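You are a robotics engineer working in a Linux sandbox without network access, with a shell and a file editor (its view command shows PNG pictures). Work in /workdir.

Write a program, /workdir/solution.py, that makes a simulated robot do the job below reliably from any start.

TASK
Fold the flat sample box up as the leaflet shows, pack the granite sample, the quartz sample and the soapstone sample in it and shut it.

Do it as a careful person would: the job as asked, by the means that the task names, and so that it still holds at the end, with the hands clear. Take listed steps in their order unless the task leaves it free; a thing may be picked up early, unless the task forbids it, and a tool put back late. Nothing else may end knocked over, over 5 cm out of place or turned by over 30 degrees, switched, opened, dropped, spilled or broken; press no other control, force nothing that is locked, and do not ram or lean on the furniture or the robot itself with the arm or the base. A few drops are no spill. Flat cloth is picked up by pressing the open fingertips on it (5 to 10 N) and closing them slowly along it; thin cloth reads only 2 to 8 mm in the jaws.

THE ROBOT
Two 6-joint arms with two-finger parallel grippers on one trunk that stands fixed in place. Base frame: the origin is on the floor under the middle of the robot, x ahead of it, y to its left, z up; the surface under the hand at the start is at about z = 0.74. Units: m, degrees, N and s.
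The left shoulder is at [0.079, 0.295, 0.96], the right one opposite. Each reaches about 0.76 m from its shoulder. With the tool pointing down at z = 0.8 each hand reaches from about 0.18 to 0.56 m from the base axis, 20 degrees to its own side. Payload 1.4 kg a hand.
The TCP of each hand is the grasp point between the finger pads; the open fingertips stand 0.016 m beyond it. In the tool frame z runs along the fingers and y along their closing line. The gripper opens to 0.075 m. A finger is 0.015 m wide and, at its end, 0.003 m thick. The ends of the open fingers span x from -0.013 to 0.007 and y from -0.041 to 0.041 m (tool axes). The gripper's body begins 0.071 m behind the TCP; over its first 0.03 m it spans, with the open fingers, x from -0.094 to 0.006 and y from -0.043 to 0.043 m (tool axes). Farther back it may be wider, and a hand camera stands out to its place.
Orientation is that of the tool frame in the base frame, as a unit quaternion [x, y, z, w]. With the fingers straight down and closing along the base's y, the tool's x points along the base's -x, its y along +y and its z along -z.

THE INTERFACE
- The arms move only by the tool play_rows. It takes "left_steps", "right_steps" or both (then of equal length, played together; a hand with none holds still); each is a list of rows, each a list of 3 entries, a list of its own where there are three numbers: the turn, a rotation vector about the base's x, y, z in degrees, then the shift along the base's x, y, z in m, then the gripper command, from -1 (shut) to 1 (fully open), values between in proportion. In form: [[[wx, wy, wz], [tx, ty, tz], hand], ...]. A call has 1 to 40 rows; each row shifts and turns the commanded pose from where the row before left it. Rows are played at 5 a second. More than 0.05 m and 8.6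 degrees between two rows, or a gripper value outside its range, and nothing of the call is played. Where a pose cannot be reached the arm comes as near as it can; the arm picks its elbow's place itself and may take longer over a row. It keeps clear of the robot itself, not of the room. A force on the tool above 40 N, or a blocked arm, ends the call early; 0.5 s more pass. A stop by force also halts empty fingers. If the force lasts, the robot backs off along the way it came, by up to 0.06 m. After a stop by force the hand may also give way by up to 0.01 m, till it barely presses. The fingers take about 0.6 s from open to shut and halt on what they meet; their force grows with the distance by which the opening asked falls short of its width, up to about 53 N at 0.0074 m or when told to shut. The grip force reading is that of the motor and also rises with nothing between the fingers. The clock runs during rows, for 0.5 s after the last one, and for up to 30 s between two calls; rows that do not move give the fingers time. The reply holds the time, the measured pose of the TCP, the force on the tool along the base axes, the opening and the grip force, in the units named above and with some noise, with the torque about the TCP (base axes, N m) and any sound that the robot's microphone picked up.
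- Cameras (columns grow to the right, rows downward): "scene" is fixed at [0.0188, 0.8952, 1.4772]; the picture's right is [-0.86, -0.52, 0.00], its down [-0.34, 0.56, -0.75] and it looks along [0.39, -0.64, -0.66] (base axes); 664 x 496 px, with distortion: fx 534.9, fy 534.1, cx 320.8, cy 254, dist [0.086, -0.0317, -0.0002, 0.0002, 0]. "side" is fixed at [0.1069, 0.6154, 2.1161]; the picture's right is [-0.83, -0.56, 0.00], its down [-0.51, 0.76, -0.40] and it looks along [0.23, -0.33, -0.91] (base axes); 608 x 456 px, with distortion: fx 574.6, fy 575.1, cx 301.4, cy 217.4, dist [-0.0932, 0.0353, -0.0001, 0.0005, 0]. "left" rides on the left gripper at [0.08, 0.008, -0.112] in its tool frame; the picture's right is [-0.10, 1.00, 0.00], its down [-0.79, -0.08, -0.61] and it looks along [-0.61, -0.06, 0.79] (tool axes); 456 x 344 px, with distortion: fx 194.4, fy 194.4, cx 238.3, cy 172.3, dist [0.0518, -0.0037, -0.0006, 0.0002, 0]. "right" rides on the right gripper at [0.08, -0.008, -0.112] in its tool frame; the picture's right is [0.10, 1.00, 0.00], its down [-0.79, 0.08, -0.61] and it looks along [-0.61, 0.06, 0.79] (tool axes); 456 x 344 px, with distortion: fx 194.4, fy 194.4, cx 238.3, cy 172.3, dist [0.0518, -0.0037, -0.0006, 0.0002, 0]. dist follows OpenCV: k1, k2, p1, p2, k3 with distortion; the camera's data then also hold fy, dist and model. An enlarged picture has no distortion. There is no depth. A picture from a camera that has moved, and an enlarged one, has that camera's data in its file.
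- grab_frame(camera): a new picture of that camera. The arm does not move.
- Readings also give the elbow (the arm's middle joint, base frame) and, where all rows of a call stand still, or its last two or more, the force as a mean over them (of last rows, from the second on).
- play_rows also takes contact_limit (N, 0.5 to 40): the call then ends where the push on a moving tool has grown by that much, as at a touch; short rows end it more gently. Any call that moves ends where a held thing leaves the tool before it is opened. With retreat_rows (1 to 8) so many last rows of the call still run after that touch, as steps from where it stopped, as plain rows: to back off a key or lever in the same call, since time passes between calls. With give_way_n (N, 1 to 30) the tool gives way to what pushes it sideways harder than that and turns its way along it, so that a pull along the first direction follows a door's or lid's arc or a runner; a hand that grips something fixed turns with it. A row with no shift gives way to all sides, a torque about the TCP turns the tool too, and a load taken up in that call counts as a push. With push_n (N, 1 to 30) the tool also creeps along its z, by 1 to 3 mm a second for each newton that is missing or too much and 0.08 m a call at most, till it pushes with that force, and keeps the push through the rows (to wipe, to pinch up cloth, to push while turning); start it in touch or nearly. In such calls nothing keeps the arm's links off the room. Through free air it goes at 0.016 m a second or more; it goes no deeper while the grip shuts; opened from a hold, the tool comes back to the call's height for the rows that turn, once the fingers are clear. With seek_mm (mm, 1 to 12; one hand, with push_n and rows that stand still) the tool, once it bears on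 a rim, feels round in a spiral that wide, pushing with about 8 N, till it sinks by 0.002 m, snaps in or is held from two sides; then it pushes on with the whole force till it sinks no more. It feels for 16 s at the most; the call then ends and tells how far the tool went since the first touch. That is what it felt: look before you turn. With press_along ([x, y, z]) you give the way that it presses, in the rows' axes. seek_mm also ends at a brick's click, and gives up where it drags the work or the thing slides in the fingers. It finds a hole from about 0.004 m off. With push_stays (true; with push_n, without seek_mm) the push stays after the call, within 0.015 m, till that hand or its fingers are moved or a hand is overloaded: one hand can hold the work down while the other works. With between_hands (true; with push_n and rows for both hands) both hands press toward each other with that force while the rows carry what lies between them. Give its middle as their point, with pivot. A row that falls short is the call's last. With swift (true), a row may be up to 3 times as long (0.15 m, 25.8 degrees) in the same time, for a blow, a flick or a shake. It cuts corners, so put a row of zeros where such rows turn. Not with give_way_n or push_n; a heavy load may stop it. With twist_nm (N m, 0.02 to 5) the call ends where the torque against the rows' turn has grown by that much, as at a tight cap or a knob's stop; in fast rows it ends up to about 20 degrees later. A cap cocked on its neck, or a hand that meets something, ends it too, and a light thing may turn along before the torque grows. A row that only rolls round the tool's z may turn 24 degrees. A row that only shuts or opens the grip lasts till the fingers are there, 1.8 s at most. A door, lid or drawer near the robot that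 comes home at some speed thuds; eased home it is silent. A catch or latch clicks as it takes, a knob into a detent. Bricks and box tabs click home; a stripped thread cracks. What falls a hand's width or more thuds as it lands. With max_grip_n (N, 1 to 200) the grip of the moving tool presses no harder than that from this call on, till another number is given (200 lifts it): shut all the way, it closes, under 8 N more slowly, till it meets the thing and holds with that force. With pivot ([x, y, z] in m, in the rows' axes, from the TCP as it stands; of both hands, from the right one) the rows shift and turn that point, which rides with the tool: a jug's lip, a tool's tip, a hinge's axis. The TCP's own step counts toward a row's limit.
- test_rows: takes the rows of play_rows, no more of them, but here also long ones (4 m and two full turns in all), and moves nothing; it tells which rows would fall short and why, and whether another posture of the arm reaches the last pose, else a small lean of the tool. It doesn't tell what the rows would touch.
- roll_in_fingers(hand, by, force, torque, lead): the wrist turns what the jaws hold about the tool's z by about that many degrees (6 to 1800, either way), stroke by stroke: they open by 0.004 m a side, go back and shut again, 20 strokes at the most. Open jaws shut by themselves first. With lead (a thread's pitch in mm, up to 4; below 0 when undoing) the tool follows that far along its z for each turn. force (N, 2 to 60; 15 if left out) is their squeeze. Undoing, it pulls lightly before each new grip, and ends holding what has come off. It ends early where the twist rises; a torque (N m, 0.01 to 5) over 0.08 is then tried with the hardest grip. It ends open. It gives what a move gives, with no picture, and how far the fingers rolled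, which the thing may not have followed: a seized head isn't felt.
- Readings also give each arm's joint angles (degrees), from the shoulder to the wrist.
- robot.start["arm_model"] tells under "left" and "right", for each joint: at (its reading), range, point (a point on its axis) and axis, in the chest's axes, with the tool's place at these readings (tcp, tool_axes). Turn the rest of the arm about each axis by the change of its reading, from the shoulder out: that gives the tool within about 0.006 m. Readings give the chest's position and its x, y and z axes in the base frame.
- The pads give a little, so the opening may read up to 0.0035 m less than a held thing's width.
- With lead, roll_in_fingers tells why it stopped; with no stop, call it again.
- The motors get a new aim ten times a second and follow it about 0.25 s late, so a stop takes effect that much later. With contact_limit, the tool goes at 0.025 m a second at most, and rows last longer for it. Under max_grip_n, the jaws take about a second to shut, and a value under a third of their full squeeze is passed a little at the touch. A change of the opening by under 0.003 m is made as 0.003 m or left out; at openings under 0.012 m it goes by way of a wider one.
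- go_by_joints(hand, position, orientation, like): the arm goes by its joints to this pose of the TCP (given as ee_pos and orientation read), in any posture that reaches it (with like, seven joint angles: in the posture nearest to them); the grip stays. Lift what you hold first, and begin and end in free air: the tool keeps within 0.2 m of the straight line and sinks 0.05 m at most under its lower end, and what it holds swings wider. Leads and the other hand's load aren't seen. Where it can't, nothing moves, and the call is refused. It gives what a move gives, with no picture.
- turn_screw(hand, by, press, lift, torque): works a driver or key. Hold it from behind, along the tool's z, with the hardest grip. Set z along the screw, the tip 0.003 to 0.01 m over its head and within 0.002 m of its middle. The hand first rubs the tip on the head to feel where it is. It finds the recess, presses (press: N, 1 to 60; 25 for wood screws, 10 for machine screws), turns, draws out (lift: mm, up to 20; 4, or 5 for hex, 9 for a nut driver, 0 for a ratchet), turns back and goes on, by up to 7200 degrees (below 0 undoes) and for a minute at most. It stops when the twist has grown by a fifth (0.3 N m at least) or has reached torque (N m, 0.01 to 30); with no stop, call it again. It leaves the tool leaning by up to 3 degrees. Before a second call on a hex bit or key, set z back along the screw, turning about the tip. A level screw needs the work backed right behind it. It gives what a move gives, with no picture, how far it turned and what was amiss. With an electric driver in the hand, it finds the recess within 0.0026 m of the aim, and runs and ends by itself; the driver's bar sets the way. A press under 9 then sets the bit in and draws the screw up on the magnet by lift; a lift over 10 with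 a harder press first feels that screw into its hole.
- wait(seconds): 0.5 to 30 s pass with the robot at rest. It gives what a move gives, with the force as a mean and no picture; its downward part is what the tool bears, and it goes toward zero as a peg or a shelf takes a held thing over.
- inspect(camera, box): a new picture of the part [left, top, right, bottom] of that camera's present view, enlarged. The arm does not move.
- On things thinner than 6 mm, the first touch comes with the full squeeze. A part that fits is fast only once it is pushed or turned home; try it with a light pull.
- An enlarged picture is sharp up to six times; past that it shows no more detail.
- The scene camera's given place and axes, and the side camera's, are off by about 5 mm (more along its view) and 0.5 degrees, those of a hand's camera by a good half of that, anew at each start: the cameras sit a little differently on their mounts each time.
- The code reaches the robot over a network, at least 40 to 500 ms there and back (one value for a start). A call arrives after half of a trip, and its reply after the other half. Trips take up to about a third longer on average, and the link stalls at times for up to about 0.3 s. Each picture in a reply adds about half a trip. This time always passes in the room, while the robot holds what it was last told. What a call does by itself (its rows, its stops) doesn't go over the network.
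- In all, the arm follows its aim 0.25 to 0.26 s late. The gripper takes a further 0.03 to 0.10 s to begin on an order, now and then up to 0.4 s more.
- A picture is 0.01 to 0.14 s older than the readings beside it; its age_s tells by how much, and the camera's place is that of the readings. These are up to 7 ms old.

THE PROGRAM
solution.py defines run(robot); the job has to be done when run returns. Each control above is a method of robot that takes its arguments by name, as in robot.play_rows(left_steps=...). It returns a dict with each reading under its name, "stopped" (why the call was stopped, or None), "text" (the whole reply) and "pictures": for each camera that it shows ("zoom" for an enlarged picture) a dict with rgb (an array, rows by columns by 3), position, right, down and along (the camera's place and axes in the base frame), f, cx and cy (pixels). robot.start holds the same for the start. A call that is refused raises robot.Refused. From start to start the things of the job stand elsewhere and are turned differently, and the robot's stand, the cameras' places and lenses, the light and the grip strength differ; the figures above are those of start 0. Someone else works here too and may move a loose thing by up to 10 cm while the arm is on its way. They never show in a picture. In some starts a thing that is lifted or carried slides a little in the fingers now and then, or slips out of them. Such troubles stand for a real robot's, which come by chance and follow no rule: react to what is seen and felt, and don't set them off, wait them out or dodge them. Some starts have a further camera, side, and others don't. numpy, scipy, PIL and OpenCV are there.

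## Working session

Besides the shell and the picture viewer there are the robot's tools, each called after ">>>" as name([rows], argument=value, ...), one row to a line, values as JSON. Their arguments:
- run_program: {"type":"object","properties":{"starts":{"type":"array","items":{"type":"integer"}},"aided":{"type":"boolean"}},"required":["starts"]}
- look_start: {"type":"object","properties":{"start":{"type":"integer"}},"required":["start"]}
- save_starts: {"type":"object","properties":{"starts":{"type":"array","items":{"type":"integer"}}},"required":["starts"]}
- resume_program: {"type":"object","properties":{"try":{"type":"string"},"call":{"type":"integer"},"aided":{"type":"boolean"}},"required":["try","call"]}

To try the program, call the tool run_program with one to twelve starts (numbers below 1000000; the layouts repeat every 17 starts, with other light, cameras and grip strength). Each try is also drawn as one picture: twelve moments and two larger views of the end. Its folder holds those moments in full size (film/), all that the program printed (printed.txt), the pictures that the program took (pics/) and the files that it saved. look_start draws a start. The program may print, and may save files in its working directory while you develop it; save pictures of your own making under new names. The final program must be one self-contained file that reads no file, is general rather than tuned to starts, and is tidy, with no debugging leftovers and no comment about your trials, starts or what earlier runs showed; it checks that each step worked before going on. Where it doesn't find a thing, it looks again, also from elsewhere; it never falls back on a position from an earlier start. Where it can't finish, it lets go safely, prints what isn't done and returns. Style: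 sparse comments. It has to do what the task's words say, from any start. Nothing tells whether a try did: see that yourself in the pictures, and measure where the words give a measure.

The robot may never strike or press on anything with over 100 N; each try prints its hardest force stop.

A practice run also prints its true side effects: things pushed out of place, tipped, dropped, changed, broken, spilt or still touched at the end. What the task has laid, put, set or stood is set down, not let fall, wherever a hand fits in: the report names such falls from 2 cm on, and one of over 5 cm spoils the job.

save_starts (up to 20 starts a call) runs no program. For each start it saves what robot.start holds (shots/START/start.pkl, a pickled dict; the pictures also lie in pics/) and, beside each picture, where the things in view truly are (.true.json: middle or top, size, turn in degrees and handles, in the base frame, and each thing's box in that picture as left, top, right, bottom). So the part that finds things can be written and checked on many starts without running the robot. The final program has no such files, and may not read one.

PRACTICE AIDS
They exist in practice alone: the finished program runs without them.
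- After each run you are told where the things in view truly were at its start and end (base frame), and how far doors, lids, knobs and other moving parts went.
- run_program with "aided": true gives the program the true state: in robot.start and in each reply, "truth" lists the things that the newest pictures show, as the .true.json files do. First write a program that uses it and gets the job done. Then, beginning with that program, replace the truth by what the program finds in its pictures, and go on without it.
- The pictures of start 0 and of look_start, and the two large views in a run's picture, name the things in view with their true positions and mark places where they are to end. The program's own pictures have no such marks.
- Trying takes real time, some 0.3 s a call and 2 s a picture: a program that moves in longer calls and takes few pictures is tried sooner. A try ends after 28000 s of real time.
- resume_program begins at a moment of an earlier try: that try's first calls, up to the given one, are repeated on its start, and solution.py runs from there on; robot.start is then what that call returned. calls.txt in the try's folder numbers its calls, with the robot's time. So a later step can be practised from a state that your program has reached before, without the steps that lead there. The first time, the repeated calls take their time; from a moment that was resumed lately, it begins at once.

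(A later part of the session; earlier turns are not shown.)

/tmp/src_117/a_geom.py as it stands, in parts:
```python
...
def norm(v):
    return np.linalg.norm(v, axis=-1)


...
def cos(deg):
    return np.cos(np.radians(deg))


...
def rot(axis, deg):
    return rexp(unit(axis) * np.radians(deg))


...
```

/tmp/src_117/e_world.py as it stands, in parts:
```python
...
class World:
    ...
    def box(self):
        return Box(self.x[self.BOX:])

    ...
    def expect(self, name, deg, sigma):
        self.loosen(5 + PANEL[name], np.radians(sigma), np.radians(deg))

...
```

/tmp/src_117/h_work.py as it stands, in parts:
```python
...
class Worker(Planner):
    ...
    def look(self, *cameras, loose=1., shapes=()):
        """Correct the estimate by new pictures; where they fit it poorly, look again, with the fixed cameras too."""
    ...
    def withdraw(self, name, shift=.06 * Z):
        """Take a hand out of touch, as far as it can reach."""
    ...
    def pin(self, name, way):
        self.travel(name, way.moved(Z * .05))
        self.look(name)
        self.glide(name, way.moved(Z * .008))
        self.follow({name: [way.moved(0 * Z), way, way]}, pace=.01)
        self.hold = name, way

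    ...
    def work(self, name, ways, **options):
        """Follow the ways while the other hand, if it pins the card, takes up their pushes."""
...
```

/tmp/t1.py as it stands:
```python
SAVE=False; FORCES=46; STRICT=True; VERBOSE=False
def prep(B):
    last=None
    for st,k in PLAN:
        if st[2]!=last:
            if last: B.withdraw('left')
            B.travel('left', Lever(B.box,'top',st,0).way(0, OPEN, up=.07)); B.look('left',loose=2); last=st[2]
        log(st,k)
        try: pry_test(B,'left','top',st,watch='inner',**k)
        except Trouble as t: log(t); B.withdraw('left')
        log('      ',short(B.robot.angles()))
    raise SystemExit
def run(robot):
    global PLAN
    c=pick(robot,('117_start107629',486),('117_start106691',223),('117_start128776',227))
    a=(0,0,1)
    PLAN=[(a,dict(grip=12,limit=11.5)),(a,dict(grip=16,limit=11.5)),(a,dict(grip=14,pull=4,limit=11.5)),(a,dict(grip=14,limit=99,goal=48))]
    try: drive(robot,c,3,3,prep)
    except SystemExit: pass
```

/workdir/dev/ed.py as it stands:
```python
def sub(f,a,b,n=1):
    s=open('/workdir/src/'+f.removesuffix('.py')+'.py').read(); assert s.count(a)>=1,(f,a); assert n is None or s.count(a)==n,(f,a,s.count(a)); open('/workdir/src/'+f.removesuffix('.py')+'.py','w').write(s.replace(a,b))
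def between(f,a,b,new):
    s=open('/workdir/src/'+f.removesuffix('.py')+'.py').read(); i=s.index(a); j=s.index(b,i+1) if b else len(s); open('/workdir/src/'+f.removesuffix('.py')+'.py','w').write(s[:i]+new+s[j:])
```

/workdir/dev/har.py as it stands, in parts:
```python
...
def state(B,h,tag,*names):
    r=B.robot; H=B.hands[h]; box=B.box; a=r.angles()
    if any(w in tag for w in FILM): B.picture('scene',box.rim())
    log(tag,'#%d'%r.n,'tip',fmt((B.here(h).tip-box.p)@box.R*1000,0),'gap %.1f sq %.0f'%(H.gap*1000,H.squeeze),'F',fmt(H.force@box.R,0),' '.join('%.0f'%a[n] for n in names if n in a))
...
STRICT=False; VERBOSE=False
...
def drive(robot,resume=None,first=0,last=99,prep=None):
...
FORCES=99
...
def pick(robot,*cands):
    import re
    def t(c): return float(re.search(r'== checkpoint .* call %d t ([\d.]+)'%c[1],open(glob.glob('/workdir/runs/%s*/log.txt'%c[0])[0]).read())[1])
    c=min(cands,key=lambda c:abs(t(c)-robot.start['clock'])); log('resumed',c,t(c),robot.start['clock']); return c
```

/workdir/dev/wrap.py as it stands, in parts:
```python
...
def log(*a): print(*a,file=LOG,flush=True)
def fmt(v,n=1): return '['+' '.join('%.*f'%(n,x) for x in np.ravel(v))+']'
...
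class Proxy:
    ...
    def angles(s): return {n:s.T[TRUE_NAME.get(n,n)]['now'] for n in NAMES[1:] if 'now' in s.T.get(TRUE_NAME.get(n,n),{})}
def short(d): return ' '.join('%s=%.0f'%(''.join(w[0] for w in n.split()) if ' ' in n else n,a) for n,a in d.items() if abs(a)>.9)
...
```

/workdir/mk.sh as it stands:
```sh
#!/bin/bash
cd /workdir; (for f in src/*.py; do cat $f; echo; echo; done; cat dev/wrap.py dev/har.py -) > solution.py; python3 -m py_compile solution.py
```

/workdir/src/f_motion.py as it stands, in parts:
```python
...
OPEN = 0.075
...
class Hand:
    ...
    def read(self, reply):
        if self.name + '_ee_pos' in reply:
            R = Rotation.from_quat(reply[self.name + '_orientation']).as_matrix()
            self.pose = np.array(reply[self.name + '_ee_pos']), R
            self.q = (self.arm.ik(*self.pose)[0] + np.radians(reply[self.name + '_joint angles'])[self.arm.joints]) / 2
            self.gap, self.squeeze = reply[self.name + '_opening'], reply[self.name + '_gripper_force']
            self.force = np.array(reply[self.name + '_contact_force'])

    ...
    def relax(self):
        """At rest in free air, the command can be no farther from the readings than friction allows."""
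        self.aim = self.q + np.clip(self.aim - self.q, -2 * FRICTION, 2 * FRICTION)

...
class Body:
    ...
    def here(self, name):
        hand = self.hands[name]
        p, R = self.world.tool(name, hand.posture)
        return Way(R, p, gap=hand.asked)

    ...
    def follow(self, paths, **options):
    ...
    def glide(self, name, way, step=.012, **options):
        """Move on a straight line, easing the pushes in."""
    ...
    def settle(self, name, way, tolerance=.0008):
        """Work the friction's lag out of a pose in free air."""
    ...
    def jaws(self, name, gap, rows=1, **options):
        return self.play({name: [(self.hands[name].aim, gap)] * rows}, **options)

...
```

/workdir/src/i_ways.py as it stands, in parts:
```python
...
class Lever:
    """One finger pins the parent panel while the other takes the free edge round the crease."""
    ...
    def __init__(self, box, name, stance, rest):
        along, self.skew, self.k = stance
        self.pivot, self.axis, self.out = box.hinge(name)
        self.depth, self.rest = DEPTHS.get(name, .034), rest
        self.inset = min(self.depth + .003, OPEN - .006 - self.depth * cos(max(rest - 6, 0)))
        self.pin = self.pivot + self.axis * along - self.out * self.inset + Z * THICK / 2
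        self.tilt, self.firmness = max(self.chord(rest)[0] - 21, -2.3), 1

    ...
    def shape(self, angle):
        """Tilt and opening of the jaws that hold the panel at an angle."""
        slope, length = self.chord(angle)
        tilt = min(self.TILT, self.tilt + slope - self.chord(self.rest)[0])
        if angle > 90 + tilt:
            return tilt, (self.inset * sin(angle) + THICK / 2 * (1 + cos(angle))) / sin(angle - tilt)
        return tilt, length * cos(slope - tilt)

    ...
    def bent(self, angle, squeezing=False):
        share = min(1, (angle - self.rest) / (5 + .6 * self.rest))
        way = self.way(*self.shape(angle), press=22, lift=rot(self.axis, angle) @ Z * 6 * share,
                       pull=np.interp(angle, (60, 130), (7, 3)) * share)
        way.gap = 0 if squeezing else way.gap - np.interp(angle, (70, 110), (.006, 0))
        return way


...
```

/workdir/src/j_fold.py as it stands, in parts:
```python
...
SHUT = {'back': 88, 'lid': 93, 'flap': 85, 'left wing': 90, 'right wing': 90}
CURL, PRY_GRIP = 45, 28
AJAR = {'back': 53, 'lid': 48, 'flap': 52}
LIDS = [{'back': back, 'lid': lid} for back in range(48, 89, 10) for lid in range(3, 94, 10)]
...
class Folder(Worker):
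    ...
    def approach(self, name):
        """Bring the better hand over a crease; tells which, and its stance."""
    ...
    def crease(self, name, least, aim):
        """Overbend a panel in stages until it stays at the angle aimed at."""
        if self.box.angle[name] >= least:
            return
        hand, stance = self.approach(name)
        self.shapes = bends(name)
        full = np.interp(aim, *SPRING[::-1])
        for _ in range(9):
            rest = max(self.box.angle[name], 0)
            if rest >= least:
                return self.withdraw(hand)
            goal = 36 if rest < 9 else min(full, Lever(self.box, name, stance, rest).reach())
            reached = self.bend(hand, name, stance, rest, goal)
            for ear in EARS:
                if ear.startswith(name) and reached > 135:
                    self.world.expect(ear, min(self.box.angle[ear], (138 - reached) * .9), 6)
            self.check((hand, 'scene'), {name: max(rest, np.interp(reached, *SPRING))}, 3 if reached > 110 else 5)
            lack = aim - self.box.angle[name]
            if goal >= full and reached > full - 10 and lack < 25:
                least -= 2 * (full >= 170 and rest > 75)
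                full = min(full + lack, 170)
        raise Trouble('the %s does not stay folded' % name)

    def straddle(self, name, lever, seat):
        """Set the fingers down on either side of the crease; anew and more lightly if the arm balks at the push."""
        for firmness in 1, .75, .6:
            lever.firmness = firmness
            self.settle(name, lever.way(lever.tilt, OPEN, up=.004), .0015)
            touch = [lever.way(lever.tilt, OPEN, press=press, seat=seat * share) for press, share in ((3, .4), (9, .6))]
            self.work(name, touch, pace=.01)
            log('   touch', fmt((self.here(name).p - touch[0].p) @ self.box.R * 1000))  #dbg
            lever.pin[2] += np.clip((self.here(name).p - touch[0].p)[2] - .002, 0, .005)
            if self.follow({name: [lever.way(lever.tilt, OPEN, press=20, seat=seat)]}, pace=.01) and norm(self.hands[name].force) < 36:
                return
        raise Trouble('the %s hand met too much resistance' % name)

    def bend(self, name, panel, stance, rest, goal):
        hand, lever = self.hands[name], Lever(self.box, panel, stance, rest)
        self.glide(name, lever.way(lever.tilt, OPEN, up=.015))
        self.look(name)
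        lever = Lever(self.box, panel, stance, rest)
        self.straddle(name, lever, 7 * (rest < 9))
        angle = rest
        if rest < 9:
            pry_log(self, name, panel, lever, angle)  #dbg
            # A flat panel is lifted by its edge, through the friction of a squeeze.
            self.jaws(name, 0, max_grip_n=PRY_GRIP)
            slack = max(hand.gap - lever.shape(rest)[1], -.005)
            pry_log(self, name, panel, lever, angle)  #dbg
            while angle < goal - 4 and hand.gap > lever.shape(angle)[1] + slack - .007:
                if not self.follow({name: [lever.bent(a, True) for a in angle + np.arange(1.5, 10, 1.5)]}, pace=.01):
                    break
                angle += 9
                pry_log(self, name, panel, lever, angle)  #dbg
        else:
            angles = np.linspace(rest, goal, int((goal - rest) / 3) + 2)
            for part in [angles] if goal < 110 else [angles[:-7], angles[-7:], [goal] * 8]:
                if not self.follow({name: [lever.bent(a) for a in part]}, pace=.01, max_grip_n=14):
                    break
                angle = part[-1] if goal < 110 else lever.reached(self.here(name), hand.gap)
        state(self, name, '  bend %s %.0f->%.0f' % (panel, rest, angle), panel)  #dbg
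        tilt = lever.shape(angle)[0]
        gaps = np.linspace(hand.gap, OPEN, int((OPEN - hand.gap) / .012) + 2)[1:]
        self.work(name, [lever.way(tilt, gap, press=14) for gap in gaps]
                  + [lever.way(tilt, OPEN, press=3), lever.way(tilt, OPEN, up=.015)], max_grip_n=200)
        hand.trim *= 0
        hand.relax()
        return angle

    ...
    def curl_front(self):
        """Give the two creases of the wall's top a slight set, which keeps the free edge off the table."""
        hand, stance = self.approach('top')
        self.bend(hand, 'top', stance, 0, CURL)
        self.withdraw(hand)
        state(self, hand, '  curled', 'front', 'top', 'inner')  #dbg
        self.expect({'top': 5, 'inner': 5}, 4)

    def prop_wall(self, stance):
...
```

```bash
cd /workdir; cat src/f_motion.py | sed -n 1,210p; cat src/h_work.py
```

```text
# ---------------------------------------------------------------- motion

OPEN = 0.075
STAND = 0.165               # how near even a command may come to the robot's stand
STRAIN = np.radians(16), .135      # an arm that trails its command by much more, at a joint or the tool, counts as blocked


def fingertip(side, gap, x=0.):
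    """Inner corner of a fingertip in the tool frame."""
    return np.array([x, side * gap / 2, TIP])


class Way:
    """A true pose of the tool, with its opening and the pushes that it is to give."""

    def __init__(self, R, point, at=(0, 0, 0), gap=None, pushes=()):
        self.R, self.p, self.gap, self.pushes = R, point - R @ at, gap, pushes

    def moved(self, shift, gap=None):
        return Way(self.R, self.p + shift, gap=self.gap if gap is None else gap)

    def pushing(self, at, force):
        return Way(self.R, self.p, gap=self.gap, pushes=[*self.pushes, (at, force)])

    def eased(self, share):
        return Way(self.R, self.p, gap=self.gap, pushes=[(at, force * share) for at, force in self.pushes])

    @property
    def tip(self):
        return self.p + self.R[:, 2] * TIP


class Hand:
    """Turns true poses into commands for a soft arm, and its readings into joint angles."""

    def __init__(self, start, name):
        self.name, self.arm = name, Arm(start, name)
        self.lead, self.load, self.asked, self.swinging = np.zeros(6), np.zeros(6), OPEN, False
        self.read(start)
        self.halt()
        camera = View(start['pictures'][name])
        p, R = self.pose
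        self.mount = R.T @ (camera.p - p), R.T @ camera.R

    def read(self, reply):
        if self.name + '_ee_pos' in reply:
            R = Rotation.from_quat(reply[self.name + '_orientation']).as_matrix()
            self.pose = np.array(reply[self.name + '_ee_pos']), R
            self.q = (self.arm.ik(*self.pose)[0] + np.radians(reply[self.name + '_joint angles'])[self.arm.joints]) / 2
            self.gap, self.squeeze = reply[self.name + '_opening'], reply[self.name + '_gripper_force']
            self.force = np.array(reply[self.name + '_contact_force'])

    def halt(self, aim=None):
        self.aim, self.goal, self.trim = self.q if aim is None else aim, self.q, np.zeros(6)
        self.load = SERVO * (self.aim - self.q)

    def relax(self):
        """At rest in free air, the command can be no farther from the readings than friction allows."""
        self.aim = self.q + np.clip(self.aim - self.q, -2 * FRICTION, 2 * FRICTION)

    @property
    def posture(self):
        lag = self.goal - self.q
        load = self.load + SERVO * (lag - np.clip(lag, -FRICTION / 2, FRICTION / 2))
        return self.q + self.arm.sag(self.q) - PLAY * self.lead - GEAR * load

    def stand_off(self, q, gap):
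        p, R = self.arm.fk(q)
        return ((SHUT_CLOUD + CLOUD_SPREAD * gap) @ R[0]).min() + p[0] - STAND

    def strain(self, q, pushes, gap):
        """Joint torques for the pushes, and the share of them that can be asked for."""
        if not pushes:
            return np.zeros(6), 1
        load = self.arm.torque(q, pushes)
        share, at = 1 / max(1, abs(load / SERVO).max() / STRAIN[0]), self.arm.fk(q)[0]
        while share > .3:
            aim = q + share * load / SERVO + FRICTION * np.sign(load)
            if norm(self.arm.fk(aim)[0] - at) < STRAIN[1] and self.stand_off(aim, gap) > .005:
                break
            share -= .04
        return load, share

    def command(self, q, pushes=(), gap=None):
        self.load = np.multiply(*self.strain(q, pushes, max(gap or 0, self.gap)))
        goal = q - self.arm.sag(q) + GEAR * self.load
        self.lead = np.clip(self.lead + (goal - self.goal) / np.radians(.15), -1, 1)
        self.goal = goal
        aim = goal + self.load / SERVO + (.9 * FRICTION + PLAY) * self.lead + self.trim
        return np.clip(aim, *(self.arm.limits + [.02, -.02]).T)

    def step(self, q):
        (p0, R0), (p1, R1) = self.arm.fk(self.aim), self.arm.fk(q)
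        self.aim = q
        return np.degrees(rlog(R1 @ R0.T)), p1 - p0


class Body:
    """The robot's two hands and its cameras."""

    def __init__(self, robot):
        self.robot = robot
        self.hands = {name: Hand(robot.start, name) for name in SIDE}
        self.fixed = {name: View(picture) for name, picture in robot.start['pictures'].items() if name not in SIDE}
        self.world = World({n: h.arm for n, h in self.hands.items()}, {n: h.posture for n, h in self.hands.items()})
        self.tables, self.jammed, self.clicks = {}, False, 0

    def call(self, control, **arguments):
        reply = getattr(self.robot, control)(**arguments)
        for hand in self.hands.values():
            hand.read(reply)
        self.clicks += str(reply.get('heard')).count('click')
        return reply

    def here(self, name):
        hand = self.hands[name]
        p, R = self.world.tool(name, hand.posture)
        return Way(R, p, gap=hand.asked)

    def play(self, aims, pace=.02, turn=6., **options):
        """Play joint aims and openings, as many for each hand; tells whether all were played."""
        rows, passed = {name: [] for name in aims}, {name: [(self.hands[name].aim, self.hands[name].asked)] for name in aims}
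        for row in zip(*aims.values()):
            moves = [self.hands[name].step(q) for name, (q, _) in zip(aims, row)]
            n = int(max(max(norm(w) / turn, norm(d) / pace) for w, d in moves)) + 1
            for name, (q, gap), (w, d) in zip(aims, row, moves):
                hand = self.hands[name]
                gaps = np.linspace(hand.asked, hand.asked if gap is None else np.clip(gap, 0, OPEN), n + 1)[1:]
                rows[name] += [[(w / n).tolist(), (d / n).tolist(), float(2 * g / OPEN - 1)] for g in gaps]
                passed[name] += zip(np.linspace(passed[name][-1][0], q, n + 1)[1:], gaps)
                hand.asked = gaps[-1]
                hand.swinging = abs(q - passed[name][-7:][0][0]).max() > .07
        total = len(next(iter(rows.values())))
        for part in np.array_split(np.arange(total), (total + 39) // 40):
            reply = self.call('play_rows', **{name + '_steps': rows[name][part[0]:part[-1] + 1] for name in rows}, **options)
            lag_log(self, rows, reply)  #dbg
            self.jammed = bool(reply['stopped']) and 'left the tool' not in reply['stopped']
            short = {key.split()[0]: str(reply[key]) for key in reply if 'out of reach' in key}
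            if reply['stopped'] or short:
                last = re.search(r'row (\d+)', reply['stopped'] or ' '.join(short.values()))
                i = part[0] + (min(int(last[1]), len(part)) if last else len(part))
                for name in rows:
                    (before, _), (aim, self.hands[name].asked) = passed[name][i - 1:i + 1]
                    self.hands[name].halt((before + aim) / 2 if name in short else aim)
                for name in SIDE if reply['stopped'] else ():
                    self.hands[name].halt()
                return False
        return True

    def follow(self, paths, **options):
        aims = {}
        for name, ways in paths.items():
            aims[name] = []
            for way in ways:
                q, margin = self.world.joints(name, way.p, way.R)
                if margin < -3:
                    raise Trouble('the %s hand cannot reach its work' % name)
                aims[name].append((q, way))
        return self.play({name: [(self.hands[name].command(q, way.pushes, way.gap), way.gap) for q, way in aims[name]]
                          for name in aims}, **options)

    def glide(self, name, way, step=.012, **options):
        """Move on a straight line, easing the pushes in."""
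        here = self.here(name)
        w = rlog(way.R @ here.R.T)
        n = int(max(norm(way.p - here.p) / step, norm(w) / .1)) + 1
        ways = [Way(rexp(w * t) @ here.R, here.p + (way.p - here.p) * t, gap=way.gap, pushes=way.pushes)
                for t in np.linspace(0, 1, n + 1)[1:]]
        return self.follow({name: ways}, **options)

    def settle(self, name, way, tolerance=.0008):
        """Work the friction's lag out of a pose in free air."""
        hand = self.hands[name]
        self.glide(name, way)
        settle_log(self, name, way)  #dbg
        if self.here(name).p[2] > way.p[2] + .012:
            raise Trouble('the %s hand has come down on something' % name)
        for _ in range(3):
            here = self.here(name)
            if norm(here.p - way.p) + .05 * norm(rlog(here.R @ way.R.T)) < tolerance:
                break
            miss = self.world.joints(name, way.p, way.R)[0] - hand.posture
            off = abs(miss) > np.radians(.07)
            stuck = off & (miss * hand.lead > 0)
            hand.trim += np.clip(miss, -.02, .02) * np.where(stuck, 1, .5 * off)
            hand.lead = np.where(off, np.sign(miss), hand.lead)
            self.follow({name: [way]})

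    def jaws(self, name, gap, rows=1, **options):
        return self.play({name: [(self.hands[name].aim, gap)] * rows}, **options)

    def view(self, name, picture):
        view = View(picture)
        view.name, view.table = name, self.tables.get(name, view.table)
        view.mount = self.hands[name].mount if name in SIDE else (self.fixed[name].p, self.fixed[name].R)
        view.postures = {n: (h.posture, h.gap) for n, h in self.hands.items()}
        return self.world.aim(view)

    def picture(self, name, around=None):
        """A picture of a camera, enlarged to the given points if there are any."""
        if name in SIDE and self.hands[name].swinging:
            self.hands[name].swinging = False
            self.call('wait', seconds=1.5)
        if around is None:
            return self.view(name, self.call('grab_frame', camera=name)['pictures'][name])
        camera = self.fixed[name]
        uv = camera.project(around)
        low, high = np.clip(uv.min(0) - 12, 0, camera.size - 60), np.clip(uv.max(0) + 12, 60, camera.size)
        reply = self.call('inspect', camera=name, box=[int(v) for v in np.r_[low, np.maximum(high, low + 60)]])
        return self.view(name, reply['pictures']['zoom'])
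# ---------------------------------------------------------------- skills

NEAR, FAR = (0, 95, 75), (10, 85, 65)
PARKING = {'left': -62, 'right': -10}


def keyed(keys, steps):
    """Rows that lead from the first key through the others, with so many steps for each stretch."""
    keys = np.array(keys, float)
    return [a + (b - a) * t for a, b, n in zip(keys, keys[1:], itertools.cycle(steps)) for t in np.linspace(0, 1, n + 1)[1:]]


def bends(name):
    return [{name: a} for a in range(-48 if name in EARS else 0, 113, 4)]


def foremost(R, along):
    """The point of the shut fingertips that leads in a direction."""
    w = np.clip(R.T @ along / .1, -1, 1)
    return np.array([.007 * w[0], .003 * w[1], TIP])


class Worker(Planner):
    """Looking, choosing a stance, pinning the card with one hand and working on it with the other."""

    def __init__(self, robot):
        super().__init__(robot)
        self.hold = None        # the hand that pins the card, and its pose
        self.shapes = ()        # the shapes that the fold in hand may have been left in

    @property
    def box(self):
        return self.world.box

    def pictures(self, cameras, around):
        return [self.picture(c, None if c in SIDE else around) for c in cameras if c in SIDE or c in self.fixed]

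    def look(self, *cameras, loose=1., shapes=()):
        """Correct the estimate by new pictures; where they fit it poorly, look again, with the fixed cameras too."""
        around = np.vstack([self.box.folded(shape).rim() for shape in [{}, *shapes[::7]]])
        views = self.pictures(cameras, around)
        self.world.disturb(.003 * loose, 1.2 * loose)
        if not self.world.accept(views, self.world.trial(views, shapes), .42):
            self.call('wait', seconds=1.5)
            views = self.pictures([*cameras, *[name for name in self.fixed if name not in cameras]], around)
            if not self.world.update(views, shapes):
                raise Trouble('the box is not where it was')
        return views

    def review(self, views, names):
        """Judge anew how each of these panels stands."""
        for name in names:
            shapes = [{name: self.box.angle[name]}] + bends(name)
            scores = rate_shapes(views, self.box, shapes)
            review_log(self, name, shapes, scores)  #dbg
            if scores.max() > scores[0] + 9:
                self.expect(shapes[scores.argmax()], 5)
        if not self.world.update(views):
            raise Trouble('the box is not where it was')

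    def expect(self, angles, doubt):
        for name, angle in angles.items():
            self.world.expect(name, angle, doubt)

    def check(self, cameras, expected, doubt=5):
        """See how the fold in hand has turned out."""
        self.expect(expected, doubt)
        self.look(*cameras, loose=1.7, shapes=self.shapes)

    def lookout(self, name, turn, pitch=NEAR):
        p, R = self.world.tool(name, np.radians([turn, *pitch, 90, 0]))
        return Way(R, p)

    def parked(self, name):
        return self.solid(name, np.radians([PARKING[name], *NEAR, 90, 0]), OPEN)

    def park(self, name):
        way = self.lookout(name, PARKING[name])
        if norm(self.here(name).p - way.p) > .03:
            self.travel(name, way, 0)

    def withdraw(self, name, shift=.06 * Z):
        """Take a hand out of touch, as far as it can reach."""
        self.hands[name].trim *= 0
        here = self.here(name)
        for share in (1, .75, .5, .25):
            if self.world.joints(name, here.p + shift * share, here.R)[1] > 1:
                return self.glide(name, here.moved(shift * share), step=.02)
        hand = self.hands[name]
        return self.play({name: [(hand.command(raised(hand.posture, 6)), None)]})

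    def choose(self, options, boxes, other=None):
        """The best of the options (cost, hand, ways, stance): its worth, hand, stance and ways."""
        best = -9, None, None, None
        for cost, name, ways, stance in sorted(options, key=lambda option: option[0]):
            if 1 - cost > best[0]:
                worth = self.rate(name, ways, boxes, other or self.parked(OTHER[name]), best[0] + cost) - cost
                if worth > best[0]:
                    best = worth, name, stance, ways
        return best

    def swept(self, name, ways):
        solids = [self.solid(name, self.world.joints(name, way.p, way.R)[0], way.gap) for way in ways]
        P, r = (np.concatenate(column) for column in zip(*solids))
        kept = np.unique(np.c_[np.round(P / .02), r], axis=0, return_index=True)[1]
        return P[kept], r[kept]

    def plan_hold(self, name, box, spots, leans, gap, force, other):
        """The best way of pinning the flat card at one of the spots: its worth and the pose."""
        rim = box.rim()
        upright, options = rim[rim[:, 2] > TABLE + .012], []
        for (u, v), lean, heading, k in itertools.product(spots, leans, range(0, 360, 20), (1, -1)):
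            d = np.array([cos(heading), sin(heading), 0])
            if d @ unit(box.at(u, v) - self.hands[name].arm.points[0]) < .3:
                continue
            z, across = d * sin(lean) - Z * cos(lean), np.cross(Z, d)
            for y in [across] if gap else [across, np.cross(z, across)]:
                R = frame(z, k * y)
                at = foremost(R, -Z)
                way = Way(R, box.at(u, v, THICK), at=at, gap=gap, pushes=[(at, -Z * force)])
                room = finger_distance((upright - way.p) @ R, gap).min() / .015
                options.append((lean / 300 + max(0, 1 - room), name, [way], way))
        worth, _, way, _ = self.choose(options, [box], other)
        return worth, way

    def land(self, name, way_on):
        """Set the fingertips down on their spot of the box before they push, and again if they are seen off it."""
        offset = np.zeros(3)
        for tolerance in (.0025, .003, .0035, .005):
            way = way_on(self.box)
            self.settle(name, way.moved(offset + Z * .005), .001)
            self.follow({name: [way.moved(offset + Z * z) for z in (.003, .001, -.001, -.002)]
                         + [way.eased(share) for share in (.15, .4, .7, 1, 1)]}, pace=.01)
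            log('   landed', fmt((way.tip - self.here(name).tip) @ self.box.R * 1000))  #dbg
            self.look(name, loose=.3)
            miss = way_on(self.box).tip - self.here(name).tip
            log('     seen', fmt(miss @ self.box.R * 1000))  #dbg
            if abs(miss @ self.box.v) < tolerance:
                return
            offset += .5 * np.clip(miss, -.006, .006) * (X + Y)
            self.follow({name: [way.eased(.3), way.moved(Z * .008)]})
            self.hands[name].trim *= 0
        raise Trouble('the %s hand finds no footing' % name)

    def pin(self, name, way):
        self.travel(name, way.moved(Z * .05))
        self.look(name)
        self.glide(name, way.moved(Z * .008))
        self.follow({name: [way.moved(0 * Z), way, way]}, pace=.01)
        self.hold = name, way

    def unpin(self):
        if self.hold:
            (name, way), self.hold = self.hold, None
            self.follow({name: [way.moved(0 * Z)]})
            self.withdraw(name)
            self.park(name)

    def work(self, name, ways, **options):
        """Follow the ways while the other hand, if it pins the card, takes up their pushes."""
        paths = {name: ways}
        if self.hold:
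            holder, pin = self.hold
            paths[holder] = [pin.pushing(pin.pushes[0][0], -.7 * sum(f for _, f in way.pushes) * (X + Y)) for way in ways]
        if not self.follow(paths, **options) and self.jammed:
            raise Trouble('the %s hand met too much resistance' % name)

    def press(self, name, ways, **options):
        """Push in place; more lightly if the force stops that."""
        try:
            self.work(name, ways, **options)
        except Trouble:
            self.work(name, [ways[-1].eased(share) for share in (.2, .4, .55, .7)], **options)

    def stroke(self, name, ways, every=2, most=3., gain=.5, pace=.01, lag=1.):
        """Work along the ways, pushing harder where the fingertips fall behind and waiting where they lag far."""
        hand, extra = self.hands[name], np.zeros(3)
        for i in range(0, len(ways), every):
            part = ways[i:i + every]
            for _ in range(4):
                self.work(name, [way.pushing(Z * TIP, extra) for way in part], pace=pace)
                miss = part[-1].tip - self.here(name).tip
                trace(self, name, i, miss, extra)  #dbg
                p, R, P, A = hand.arm.chain(hand.q)
                J = np.cross(A, p + R @ Z * TIP - P)
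                extra = extra + gain * np.linalg.solve(J.T @ (J / SERVO[:, None]), miss)
                extra *= min(1, most / max(norm(extra), 1e-9))
                if norm(miss) < lag:
                    break
                part = part[-1:]

    def set_down(self, name):
        """Lower what a hand holds until it rests."""
        here = self.here(name)
        depth = max(here.tip[2] - TABLE, 0)
        self.follow({name: [here.moved(-Z * z) for z in np.arange(0, depth + .004, .004)]}, contact_limit=12)

    def free(self, name):
        hand = self.hands[name]
        laden = hand.asked < .03 and .035 < hand.gap < .048 and hand.squeeze > 25
        if laden:
            self.set_down(name)
        hand.trim *= 0
        self.play({name: [(hand.command(hand.posture), hand.gap + .012 if laden else OPEN)] * 3}, max_grip_n=200)
        if self.clearance(self.standing(name), self.box) < .03:
            self.withdraw(name, -self.here(name).R[:, 2] * .03)
            self.withdraw(name)

    def let_go(self):
        """Open, back off and park both hands from wherever they are; the one that pins the card goes last."""
        hold, self.hold = self.hold, None
        order = sorted(SIDE, key=lambda name: (bool(hold) and name == hold[0], -self.here(name).p[2]))
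        moves = [lambda: self.follow({hold[0]: [hold[1]]})] if hold else []
        for move in moves + [partial(act, name) for act in (self.free, self.park) for name in order]:
            try:
                move()
            except (Trouble, self.robot.Refused) as trouble:
                log('   let go:', trouble)  #dbg
                continue
```

```bash
cd /workdir; cat > /tmp/pry_exp3.py <<'E'
def pry_test(self,name,panel,stance,grip=14,seat=7,pull=7,tilt=None,press=24,step=3,goal=36,lift=6,limit=12.3,inset=.006,watch=None,over=0):
    hand=self.hands[name]; watch=watch or panel
    def make():
        lever=Lever(self.box,panel,stance,0)
        lever.pin=lever.pin+lever.out*(lever.inset-inset); lever.inset=inset; lever.TILT=50
        if tilt is not None: lever.tilt=tilt
        return lever
    lever=make(); span=min(OPEN,inset+lever.depth+.007)
    self.glide(name, lever.way(lever.tilt, span, up=.03))
    self.glide(name, lever.way(lever.tilt, span, up=.015))
    self.look(name)
    lever=make()
    self.settle(name, lever.way(lever.tilt, span, up=.004), .0015)
    touch = [lever.way(lever.tilt, span, press=p, seat=seat * share) for p, share in ((3, .4), (9, .6))]
    self.work(name, touch, pace=.01)
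    log('   touch', fmt((self.here(name).p - touch[0].p) @ self.box.R * 1000))
    lever.pin[2] += np.clip((self.here(name).p - touch[0].p)[2] - .002, 0, .005)
    self.follow({name: [lever.way(lever.tilt, span, press=20, seat=seat)]}, pace=.01)
    self.jaws(name, 0, max_grip_n=grip)
    angle=0
    def bent(angle):
        share = min(1, angle / 5)
        t,g=lever.shape(angle)
        way = lever.way(t+over*angle,g, press=press, lift=rot(lever.axis, angle) @ Z * lift * share, pull=pull * share)
        way.gap=0
        return way
    best=0; rows=['gap0 %.1f of %.1f'%(hand.gap*1000,lever.shape(0)[1]*1000)]
    while angle<goal-1 and hand.gap>lever.shape(angle)[1]-.012 and best<limit:
        d=step if angle else 9
        self.follow({name: [bent(a) for a in angle + np.arange(1.5, d+.1, 1.5)]}, pace=.01)
        angle+=d; now=self.robot.angles()[watch]; best=max(best,now)
        y=self.here(name).R[:,1]*lever.k
        rows.append('%.1f/%.0f/%.0f/t%.0f'%(now,hand.gap*1000,hand.squeeze,np.degrees(np.arcsin(y[2]))))
    tilt_ = lever.shape(angle)[0]
    gaps = np.linspace(hand.gap, span, int(abs(span - hand.gap) / .012) + 2)[1:]
    self.work(name, [lever.way(tilt_, gap, press=14) for gap in gaps]+ [lever.way(tilt_, span, press=3), lever.way(tilt_, span, up=.015)], max_grip_n=200)
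    hand.trim *= 0; hand.relax()
    log('   MAX %.1f'%best,' '.join(rows),'rest %.1f'%self.robot.angles()[watch])
E
sed -i 's/^    PLAN=.*/    PLAN=[(a,dict(grip=20,inset=.005,limit=11.5)),(a,dict(grip=14,inset=.005,limit=99,goal=48))]/' /tmp/t1.py
cat /tmp/pry_exp3.py /tmp/t1.py | ./mk.sh
```

```text
(no output)
```

>>> resume_program(try="117_start106691", call=223, aided=true)

```text
start 106691: the program ran to its end; ended at 538 s after 40 calls; force stops 0; side effects: none; picture: runs/129_start106691/film.png
truly, at the start (base frame, m): flat sample box middle [0.44, 0.229, 0.741], turned -119.0 degrees; granite sample middle [0.399, -0.015, 0.764], turned -107.0 degrees; flat sample box inside top [0.442, 0.228, 0.743], turned -119.0 degrees; quartz sample middle [0.374, -0.088, 0.764], turned -112.0 degrees; soapstone sample middle [0.349, -0.162, 0.764], turned -108.0 degrees; flat sample box right front ear middle [0.291, 0.176, 0.741], turned to -0.0 degrees (shut 90.0, open 0.0); flat sample box front wall middle [0.35, 0.279, 0.741], turned to -0.0 degrees (shut 90.0, open 0.0); flat sample box wall top middle [0.328, 0.291, 0.741], turned to -0.0 degrees (shut 90.0, open 0.0); flat sample box inner wall middle [0.307, 0.302, 0.741], turned to 0.0 degrees (shut 90.0, open 0.0); flat sample box right side middle [0.384, 0.126, 0.741], turned to 0.0 degrees (shut 90.0, open 0.0); stone sample board middle [0.374, -0.088, 0.747], turned -109.0 degrees; flat sample box left front ear middle [0.405, 0.383, 0.741], turned to -0.0 degrees (shut 90.0, open 0.0); flat sample box right back ear middle [0.474, 0.077, 0.741], turned to 0.0 degrees (shut 90.0, open 0.0); flat sample box left side middle [0.497, 0.333, 0.741], turned to 0.0 degrees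 (shut 90.0, open 0.0); flat sample box back wall middle [0.531, 0.18, 0.741], turned to -0.0 degrees (shut 90.0, open 0.0); flat sample box left back ear middle [0.587, 0.284, 0.741], turned to 0.0 degrees (shut 90.0, open 0.0)
truly, at the end (base frame, m): flat sample box middle [0.391, 0.357, 0.742], turned -180.0 degrees; granite sample middle [0.399, -0.015, 0.764], turned -107.0 degrees; flat sample box inside top [0.391, 0.356, 0.743], turned -180.0 degrees; quartz sample middle [0.374, -0.089, 0.764], turned -112.0 degrees; soapstone sample middle [0.349, -0.163, 0.764], turned -108.0 degrees; flat sample box inner wall middle [0.39, 0.51, 0.744], turned to 4.4 degrees (shut 90.0, open 0.0); flat sample box wall top middle [0.39, 0.486, 0.742], turned to 2.5 degrees (shut 90.0, open 0.0); flat sample box front wall middle [0.39, 0.461, 0.741], turned to -0.0 degrees (shut 90.0, open 0.0); flat sample box right front ear middle [0.315, 0.437, 0.769], turned to 86.8 degrees (shut 90.0, open 0.0); flat sample box left front ear middle [0.463, 0.436, 0.767], turned to 88.7 degrees (shut 90.0, open 0.0); flat sample box right side middle [0.289, 0.357, 0.763], turned to 76.9 degrees (shut 90.0, open 0.0); flat sample box left side middle [0.49, 0.358, 0.763], turned to 81.2 degrees (shut 90.0, open 0.0); flat sample box right back ear middle [0.313, 0.279, 0.768], turned to 89.9 degrees (shut 90.0, open 0.0); flat sample box left back ear middle [0.466, 0.279, 0.766], turned to 89.0 degrees (shut 90.0, open 0.0); flat sample box back wall middle [0.391, 0.254, 0.742], turned to -0.0 degrees (shut 90.0, open 0.0); leaflet middle [0.349, 0.542, 0.56], turned -90.0 degrees
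truly, parts that move: flat sample box right front ear turns from 90 (shut) to 0 (open) degrees: -0 at the start, -0 to 87 on the way, 86.8 at the end; flat sample box front wall turns from 90 (shut) to 0 (open) degrees: -0 at the start, -0.1 to 0.3 on the way, -0 at the end; flat sample box wall top turns from 90 (shut) to 0 (open) degrees: -0 at the start, -0 to 16.7 on the way, 2.5 at the end; flat sample box inner wall turns from 90 (shut) to 0 (open) degrees: 0 at the start, -0.2 to 19.5 on the way, 4.4 at the end; flat sample box right side turns from 90 (shut) to 0 (open) degrees: 0 at the start, 0 to 76.9 on the way, 76.9 at the end; flat sample box left front ear turns from 90 (shut) to 0 (open) degrees: -0 at the start, -0 to 88.7 on the way, 88.7 at the end; flat sample box right back ear turns from 90 (shut) to 0 (open) degrees: 0 at the start, 0 to 90.3 on the way, 89.9 at the end; flat sample box left side turns from 90 (shut) to 0 (open) degrees: 0 at the start, 0 to 81.2 on the way, 81.2 at the end
```

```bash
cd /workdir; ./lg 129 300
```

```text
#### 129_start106691
resumed ('117_start106691', 223) 470.0 470.6
  look #225 le 0.76  [-4 3 -1]   OFF right=-6
(0, 0, 1) {'grip': 20, 'inset': 0.005, 'limit': 11.5}
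   touch [-1.7 -1.8 2.6]
   MAX 10.6 gap0 51.5 of 52.8 6.0/51/18/t8 7.5/51/18/t10 9.3/51/17/t13 10.6/50/16/t15 -0.2/40/0/t18 rest -0.2
       left=77 lfe=88 lbe=89 right=77 rfe=87 rbe=90
(0, 0, 1) {'grip': 14, 'inset': 0.005, 'limit': 99, 'goal': 48}
   touch [-0.4 -2.6 2.8]
   MAX 19.5 gap0 51.0 of 52.8 5.2/50/11/t7 6.7/50/10/t10 8.1/50/9/t12 10.1/50/15/t15 11.6/50/14/t17 13.4/50/13/t20 14.7/50/12/t23 15.0/48/9/t26 15.6/43/14/t28 17.1/41/8/t30 19.5/36/12/t33 rest 4.4
       top=2 inner=4 left=81 lfe=89 lbe=89 right=77 rfe=87 rbe=90
```

```bash
cd /workdir; cat > /tmp/t2.py <<'E'
SAVE=False; FORCES=46; STRICT=True; VERBOSE=False
def prep(B):
    last=None
    for name,k in PLAN:
        if name!=last:
            if last: B.withdraw(hand)
            hand,st=B.approach(name); last=name
        log(name,st,k)
        try: pry_test(B,hand,name,st,**k)
        except Trouble as t: log(t); B.withdraw(hand)
        log('      ',short(B.robot.angles()))
    raise SystemExit
def run(robot):
    global PLAN
    c=pick(robot,('117_start107629',486),('117_start106691',223),('117_start128776',227))
    PLAN=[('left wing',dict(grip=14,inset=.008,limit=99,goal=39)),('right wing',dict(grip=14,inset=.008,limit=99,goal=39)),('flap',dict(grip=14,inset=.008,limit=99,goal=39))]
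    try: drive(robot,c,5,5,prep)
    except SystemExit: pass
E
cat /tmp/pry_exp3.py /tmp/t2.py | ./mk.sh; grep -n "def steps" -A28 src/k_job.py; grep -n "crease(" src/*.py
```

```text
343:    def steps(self):
344-        """What is to be done, how, and how much room a pose of the box gives for it."""
345-        def shutting(box):
346-            horn = self.rate('left', [horn_way(box, 42, 18), horn_way(box, 4, 18)], [box.folded({'back': 48, 'lid': 0})])
347-            return min(self.plan_sweep(box)[0], horn)
348-
349-        return [('find the blank', self.survey, None),
350-                ('raise the side walls', self.raise_sides, None),
351-                ('fold the ears in', self.fold_ears, lambda box: self.plan_ears(box, EARS)[0]),
352-                ('fold the front wall', self.fold_front, lambda box: self.plan_front(box)[0]),
353-                ('pack the samples', self.pack, lambda box: 1),
354-                ("fold the lid's wings and flap", self.crease_lid,
355-                 lambda box: min(self.plan_crease(box, name)[0] for name in LID_FOLDS)),
356-                ('raise the lid', self.raise_lid, lambda box: min(self.plan_swing(box)[0], shutting(box))),
357-                ('shut the lid', self.shut_lid, lambda box: min(shutting(box) * 3, 1))]
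358-
359-    def undone(self, step):
360-        """Whether a setback has undone an earlier step that can still be done again."""
361-        if self.front_shape()[0] >= 45:
362-            return False
363-        if step == self.raise_sides:
364-            return min(self.box.angle[wall] for wall in SIDE) < 60
365-        return step == self.fold_ears and bool(self.loose_ears())
366-
367-    def attempt(self, steps):
368-        """Do the last of these steps."""
369-        for again in range(6):
370-            try:
371-                if again:
src/j_fold.py:19:    def plan_crease(self, box, name):
src/j_fold.py:28:        worth, hand, stance, _ = self.plan_crease(self.box, name)
src/j_fold.py:36:    def crease(self, name, least, aim):
src/k_job.py:188:        for name in sorted(SIDE, key=lambda name: -self.plan_crease(self.box, name)[0]):
src/k_job.py:189:            if max(self.box.angle[wall] for wall in SIDE) > 65 and self.plan_crease(self.box, name)[0] < .7:
src/k_job.py:190:                self.place_box(lambda box: self.plan_crease(box, name)[0])
src/k_job.py:191:            self.crease(name, 76, 85)
src/k_job.py:341:            self.crease(name, *angles)
src/k_job.py:355:                 lambda box: min(self.plan_crease(box, name)[0] for name in LID_FOLDS)),
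```

>>> resume_program(try="117_start107629", call=486, aided=true)

```text
start 107629: the program ran to its end; ended at 926 s after 54 calls; force stops 0; side effects: none; picture: runs/130_start107629/film.png
truly, at the start (base frame, m): flat sample box middle [0.386, 0.197, 0.741], turned -98.0 degrees; granite sample middle [0.401, -0.163, 0.764], turned 94.0 degrees; flat sample box inside top [0.388, 0.197, 0.743], turned -98.0 degrees; quartz sample middle [0.399, -0.085, 0.764], turned 89.0 degrees; soapstone sample middle [0.397, -0.007, 0.764], turned 93.0 degrees; flat sample box front wall middle [0.284, 0.212, 0.741], turned to -0.0 degrees (shut 90.0, open 0.0); flat sample box back wall middle [0.488, 0.183, 0.741], turned to -0.0 degrees (shut 90.0, open 0.0); flat sample box right side middle [0.37, 0.08, 0.741], turned to 0.0 degrees (shut 90.0, open 0.0); flat sample box wall top middle [0.259, 0.215, 0.741], turned to -0.0 degrees (shut 90.0, open 0.0); flat sample box left side middle [0.402, 0.314, 0.741], turned to 0.0 degrees (shut 90.0, open 0.0); flat sample box inner wall middle [0.235, 0.218, 0.741], turned to 0.0 degrees (shut 90.0, open 0.0); flat sample box right front ear middle [0.265, 0.095, 0.741], turned to -0.0 degrees (shut 90.0, open 0.0); flat sample box left front ear middle [0.298, 0.329, 0.741], turned to -0.0 degrees (shut 90.0, open 0.0); flat sample box right back ear middle [0.471, 0.066, 0.741], turned to 0.0 degrees (shut 90.0, open 0.0); flat sample box left back ear middle [0.504, 0.3, 0.741], turned to 0.0 degrees (shut 90.0, open 0.0); flat sample box lid middle [0.585, 0.169, 0.741], turned to 0.0 degrees (shut 90.0, open 0.0)
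truly, at the end (base frame, m): flat sample box middle [0.385, 0.364, 0.741], turned -179.0 degrees; granite sample middle [0.326, 0.356, 0.753], turned 1.0 degrees; flat sample box inside top [0.385, 0.363, 0.743], turned -179.0 degrees; quartz sample middle [0.437, 0.369, 0.753], turned 1.0 degrees; soapstone sample middle [0.384, 0.352, 0.753], turned -180.0 degrees; flat sample box lid flap middle [0.388, 0.07, 0.743], turned to 5.3 degrees (shut 90.0, open 0.0); flat sample box lid middle [0.387, 0.163, 0.741], turned to -0.0 degrees (shut 90.0, open 0.0); flat sample box left lid wing middle [0.496, 0.162, 0.742], turned to 0.1 degrees (shut 90.0, open 0.0); flat sample box right lid wing middle [0.279, 0.159, 0.743], turned to 4.6 degrees (shut 90.0, open 0.0); stone sample board middle [0.399, -0.085, 0.747], turned 92.0 degrees; flat sample box back wall middle [0.386, 0.261, 0.741], turned to 0.0 degrees (shut 90.0, open 0.0); flat sample box left back ear middle [0.458, 0.286, 0.763], turned to 87.8 degrees (shut 90.0, open 0.0); flat sample box right back ear middle [0.314, 0.285, 0.763], turned to 90.0 degrees (shut 90.0, open 0.0); flat sample box left side middle [0.482, 0.365, 0.763], turned to 89.9 degrees (shut 90.0, open 0.0); flat sample box right side middle [0.288, 0.363, 0.763], turned to 89.6 degrees (shut 90.0, open 0.0); flat sample box inner wall middle [0.384, 0.439, 0.763], turned to 85.1 degrees (shut 90.0, open 0.0)
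truly, parts that move: flat sample box front wall turns from 90 (shut) to 0 (open) degrees: -0 at the start, -0 to 89.3 on the way, 89.3 at the end; flat sample box back wall turns from 90 (shut) to 0 (open) degrees: -0 at the start, -0 to -0 on the way, 0 at the end; flat sample box right side turns from 90 (shut) to 0 (open) degrees: 0 at the start, 0 to 89.6 on the way, 89.6 at the end; flat sample box wall top turns from 90 (shut) to 0 (open) degrees: -0 at the start, -0 to 93.9 on the way, 93.9 at the end; flat sample box left side turns from 90 (shut) to 0 (open) degrees: 0 at the start, 0 to 89.9 on the way, 89.9 at the end; flat sample box inner wall turns from 90 (shut) to 0 (open) degrees: 0 at the start, 0 to 85.1 on the way, 85.1 at the end; flat sample box right front ear turns from 90 (shut) to 0 (open) degrees: -0 at the start, -0 to 89.5 on the way, 89.5 at the end; flat sample box left front ear turns from 90 (shut) to 0 (open) degrees: -0 at the start, -0 to -0 on the way, -0 at the end
```

```bash
cd /workdir; ./lg 130 300
```

```text
#### 130_start107629
resumed ('117_start107629', 486) 829.1 829.4
crease left wing left (0, 0, 1) 1.00
left wing (0, 0, 1) {'grip': 14, 'inset': 0.008, 'limit': 99, 'goal': 39}
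   touch [0.8 1.1 3.3]
   MAX 12.6 gap0 43.8 of 42.1 9.3/44/13/t5 12.6/43/12/t8 0.1/25/0/t8 rest 0.1
       front=89 top=94 inner=85 left=90 lfe=90 lbe=88 right=90 rfe=90 rbe=90
crease right wing left (0, 0, -1) 0.73
right wing (0, 0, -1) {'grip': 14, 'inset': 0.008, 'limit': 99, 'goal': 39}
   touch [-0.2 2.1 3.1]
   MAX 20.8 gap0 39.4 of 42.1 9.5/39/16/t5 12.5/39/15/t7 15.1/39/15/t10 17.7/39/13/t12 20.8/38/13/t15 4.6/19/0/t16 rest 4.6
       front=89 top=94 inner=85 left=90 lfe=90 lbe=88 right=90 rfe=90 rbe=90 rw=5
crease flap left (0, 0, -1) 1.00
flap (0, 0, -1) {'grip': 14, 'inset': 0.008, 'limit': 99, 'goal': 39}
   touch [-4.4 1.4 4.5]
   MAX 21.2 gap0 40.0 of 42.1 10.1/39/13/t6 12.7/39/11/t8 15.5/39/11/t11 18.2/39/10/t13 21.2/39/9/t16 5.3/20/0/t17 rest 5.3
       front=89 top=94 inner=85 flap=5 left=90 lfe=90 lbe=88 right=90 rfe=90 rbe=90 rw=5
```

```bash
cd /workdir; python3 - <<'E'
exec(open('/workdir/dev/ed.py').read())
sub('i_ways',"""        self.inset = min(self.depth + .003, OPEN - .006 - self.depth * cos(max(rest - 6, 0)))
""","""        self.inset = .005 if name == 'top' else min(self.depth + .003, OPEN - .006 - self.depth * cos(max(rest - 6, 0)))
        self.span = min(OPEN, self.inset + self.depth + .007)
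""")
sub('i_ways',"press=22, lift=rot","press=25 if squeezing else 22, lift=rot")
sub('j_fold',"CURL, PRY_GRIP = 45, 28\n","CURL = 45\n")
sub('j_fold',"""        for _ in range(9):
            rest = max(self.box.angle[name], 0)""","""        for grip in (20, 17, 22, 14) * 2 + (20,):
            rest = max(self.box.angle[name], 0)""")
sub('j_fold',"self.bend(hand, name, stance, rest, goal)","self.bend(hand, name, stance, rest, goal, grip)")
sub('j_fold',"def bend(self, name, panel, stance, rest, goal):","def bend(self, name, panel, stance, rest, goal, grip):")
sub('j_fold',"lever.way(lever.tilt, OPEN, up=.004)","lever.way(lever.tilt, lever.span, up=.004)")
sub('j_fold',"lever.way(lever.tilt, OPEN, press=press, seat","lever.way(lever.tilt, lever.span, press=press, seat")
sub('j_fold',"""            if self.follow({name: [lever.way(lever.tilt, OPEN, press=20, seat=seat)]}, pace=.01) and norm(self.hands[name].force) < 36:
""","""            firm = lever.way(lever.tilt, lever.span, press=20, seat=seat)
            if self.follow({name: [firm]}, pace=.01) and norm(self.hands[name].force) < 36:
""")
sub('j_fold',"self.glide(name, lever.way(lever.tilt, OPEN, up=.015))","self.glide(name, lever.way(lever.tilt, lever.span, up=.015))")
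sub('j_fold',"max_grip_n=PRY_GRIP","max_grip_n=grip")
sub('j_fold',"""            while angle < goal - 4 and hand.gap > lever.shape(angle)[1] + slack - .007:
                if not self.follow({name: [lever.bent(a, True) for a in angle + np.arange(1.5, 10, 1.5)]}, pace=.01):
                    break
                angle += 9
""","""            while angle < goal - 4 and hand.gap > lever.shape(angle)[1] + slack - .01:
                if not self.follow({name: [lever.bent(a, True) for a in angle + np.arange(1.5, 7, 1.5)]}, pace=.01):
                    break
                angle += 6
""")
sub('j_fold',"""        gaps = np.linspace(hand.gap, OPEN, int((OPEN - hand.gap) / .012) + 2)[1:]
        self.work(name, [lever.way(tilt, gap, press=14) for gap in gaps]
                  + [lever.way(tilt, OPEN, press=3), lever.way(tilt, OPEN, up=.015)], max_grip_n=200)
""","""        gaps = np.linspace(hand.gap, lever.span, int(abs(lever.span - hand.gap) / .012) + 2)[1:]
        self.work(name, [lever.way(tilt, gap, press=14) for gap in gaps]
                  + [lever.way(tilt, lever.span, press=3), lever.way(tilt, lever.span, up=.015)], max_grip_n=200)
""")
sub('j_fold',"""        self.bend(hand, 'top', stance, 0, CURL)
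        self.withdraw(hand)
        state(self, hand, '  curled', 'front', 'top', 'inner')  #dbg
        self.expect({'top': 5, 'inner': 5}, 4)
""","""        for grip in 14, 12, 16:
            reached = self.bend(hand, 'top', stance, 0, CURL, grip)
            state(self, hand, '  curled', 'front', 'top', 'inner')  #dbg
            if reached > CURL - 4:
                break
        self.withdraw(hand)
        self.expect({'top': 4, 'inner': 4}, 3)
""")
E
./mk.sh <<'E'
SAVE=False; FORCES=40; STRICT=False; VERBOSE=True
def run(robot):
    c=pick(robot,('117_start107629',486),('117_start106691',223),('117_start128776',227))
    s=5 if c[1]==486 else 3
    drive(robot,c,s,s)
E
```

```text
(no output)
```

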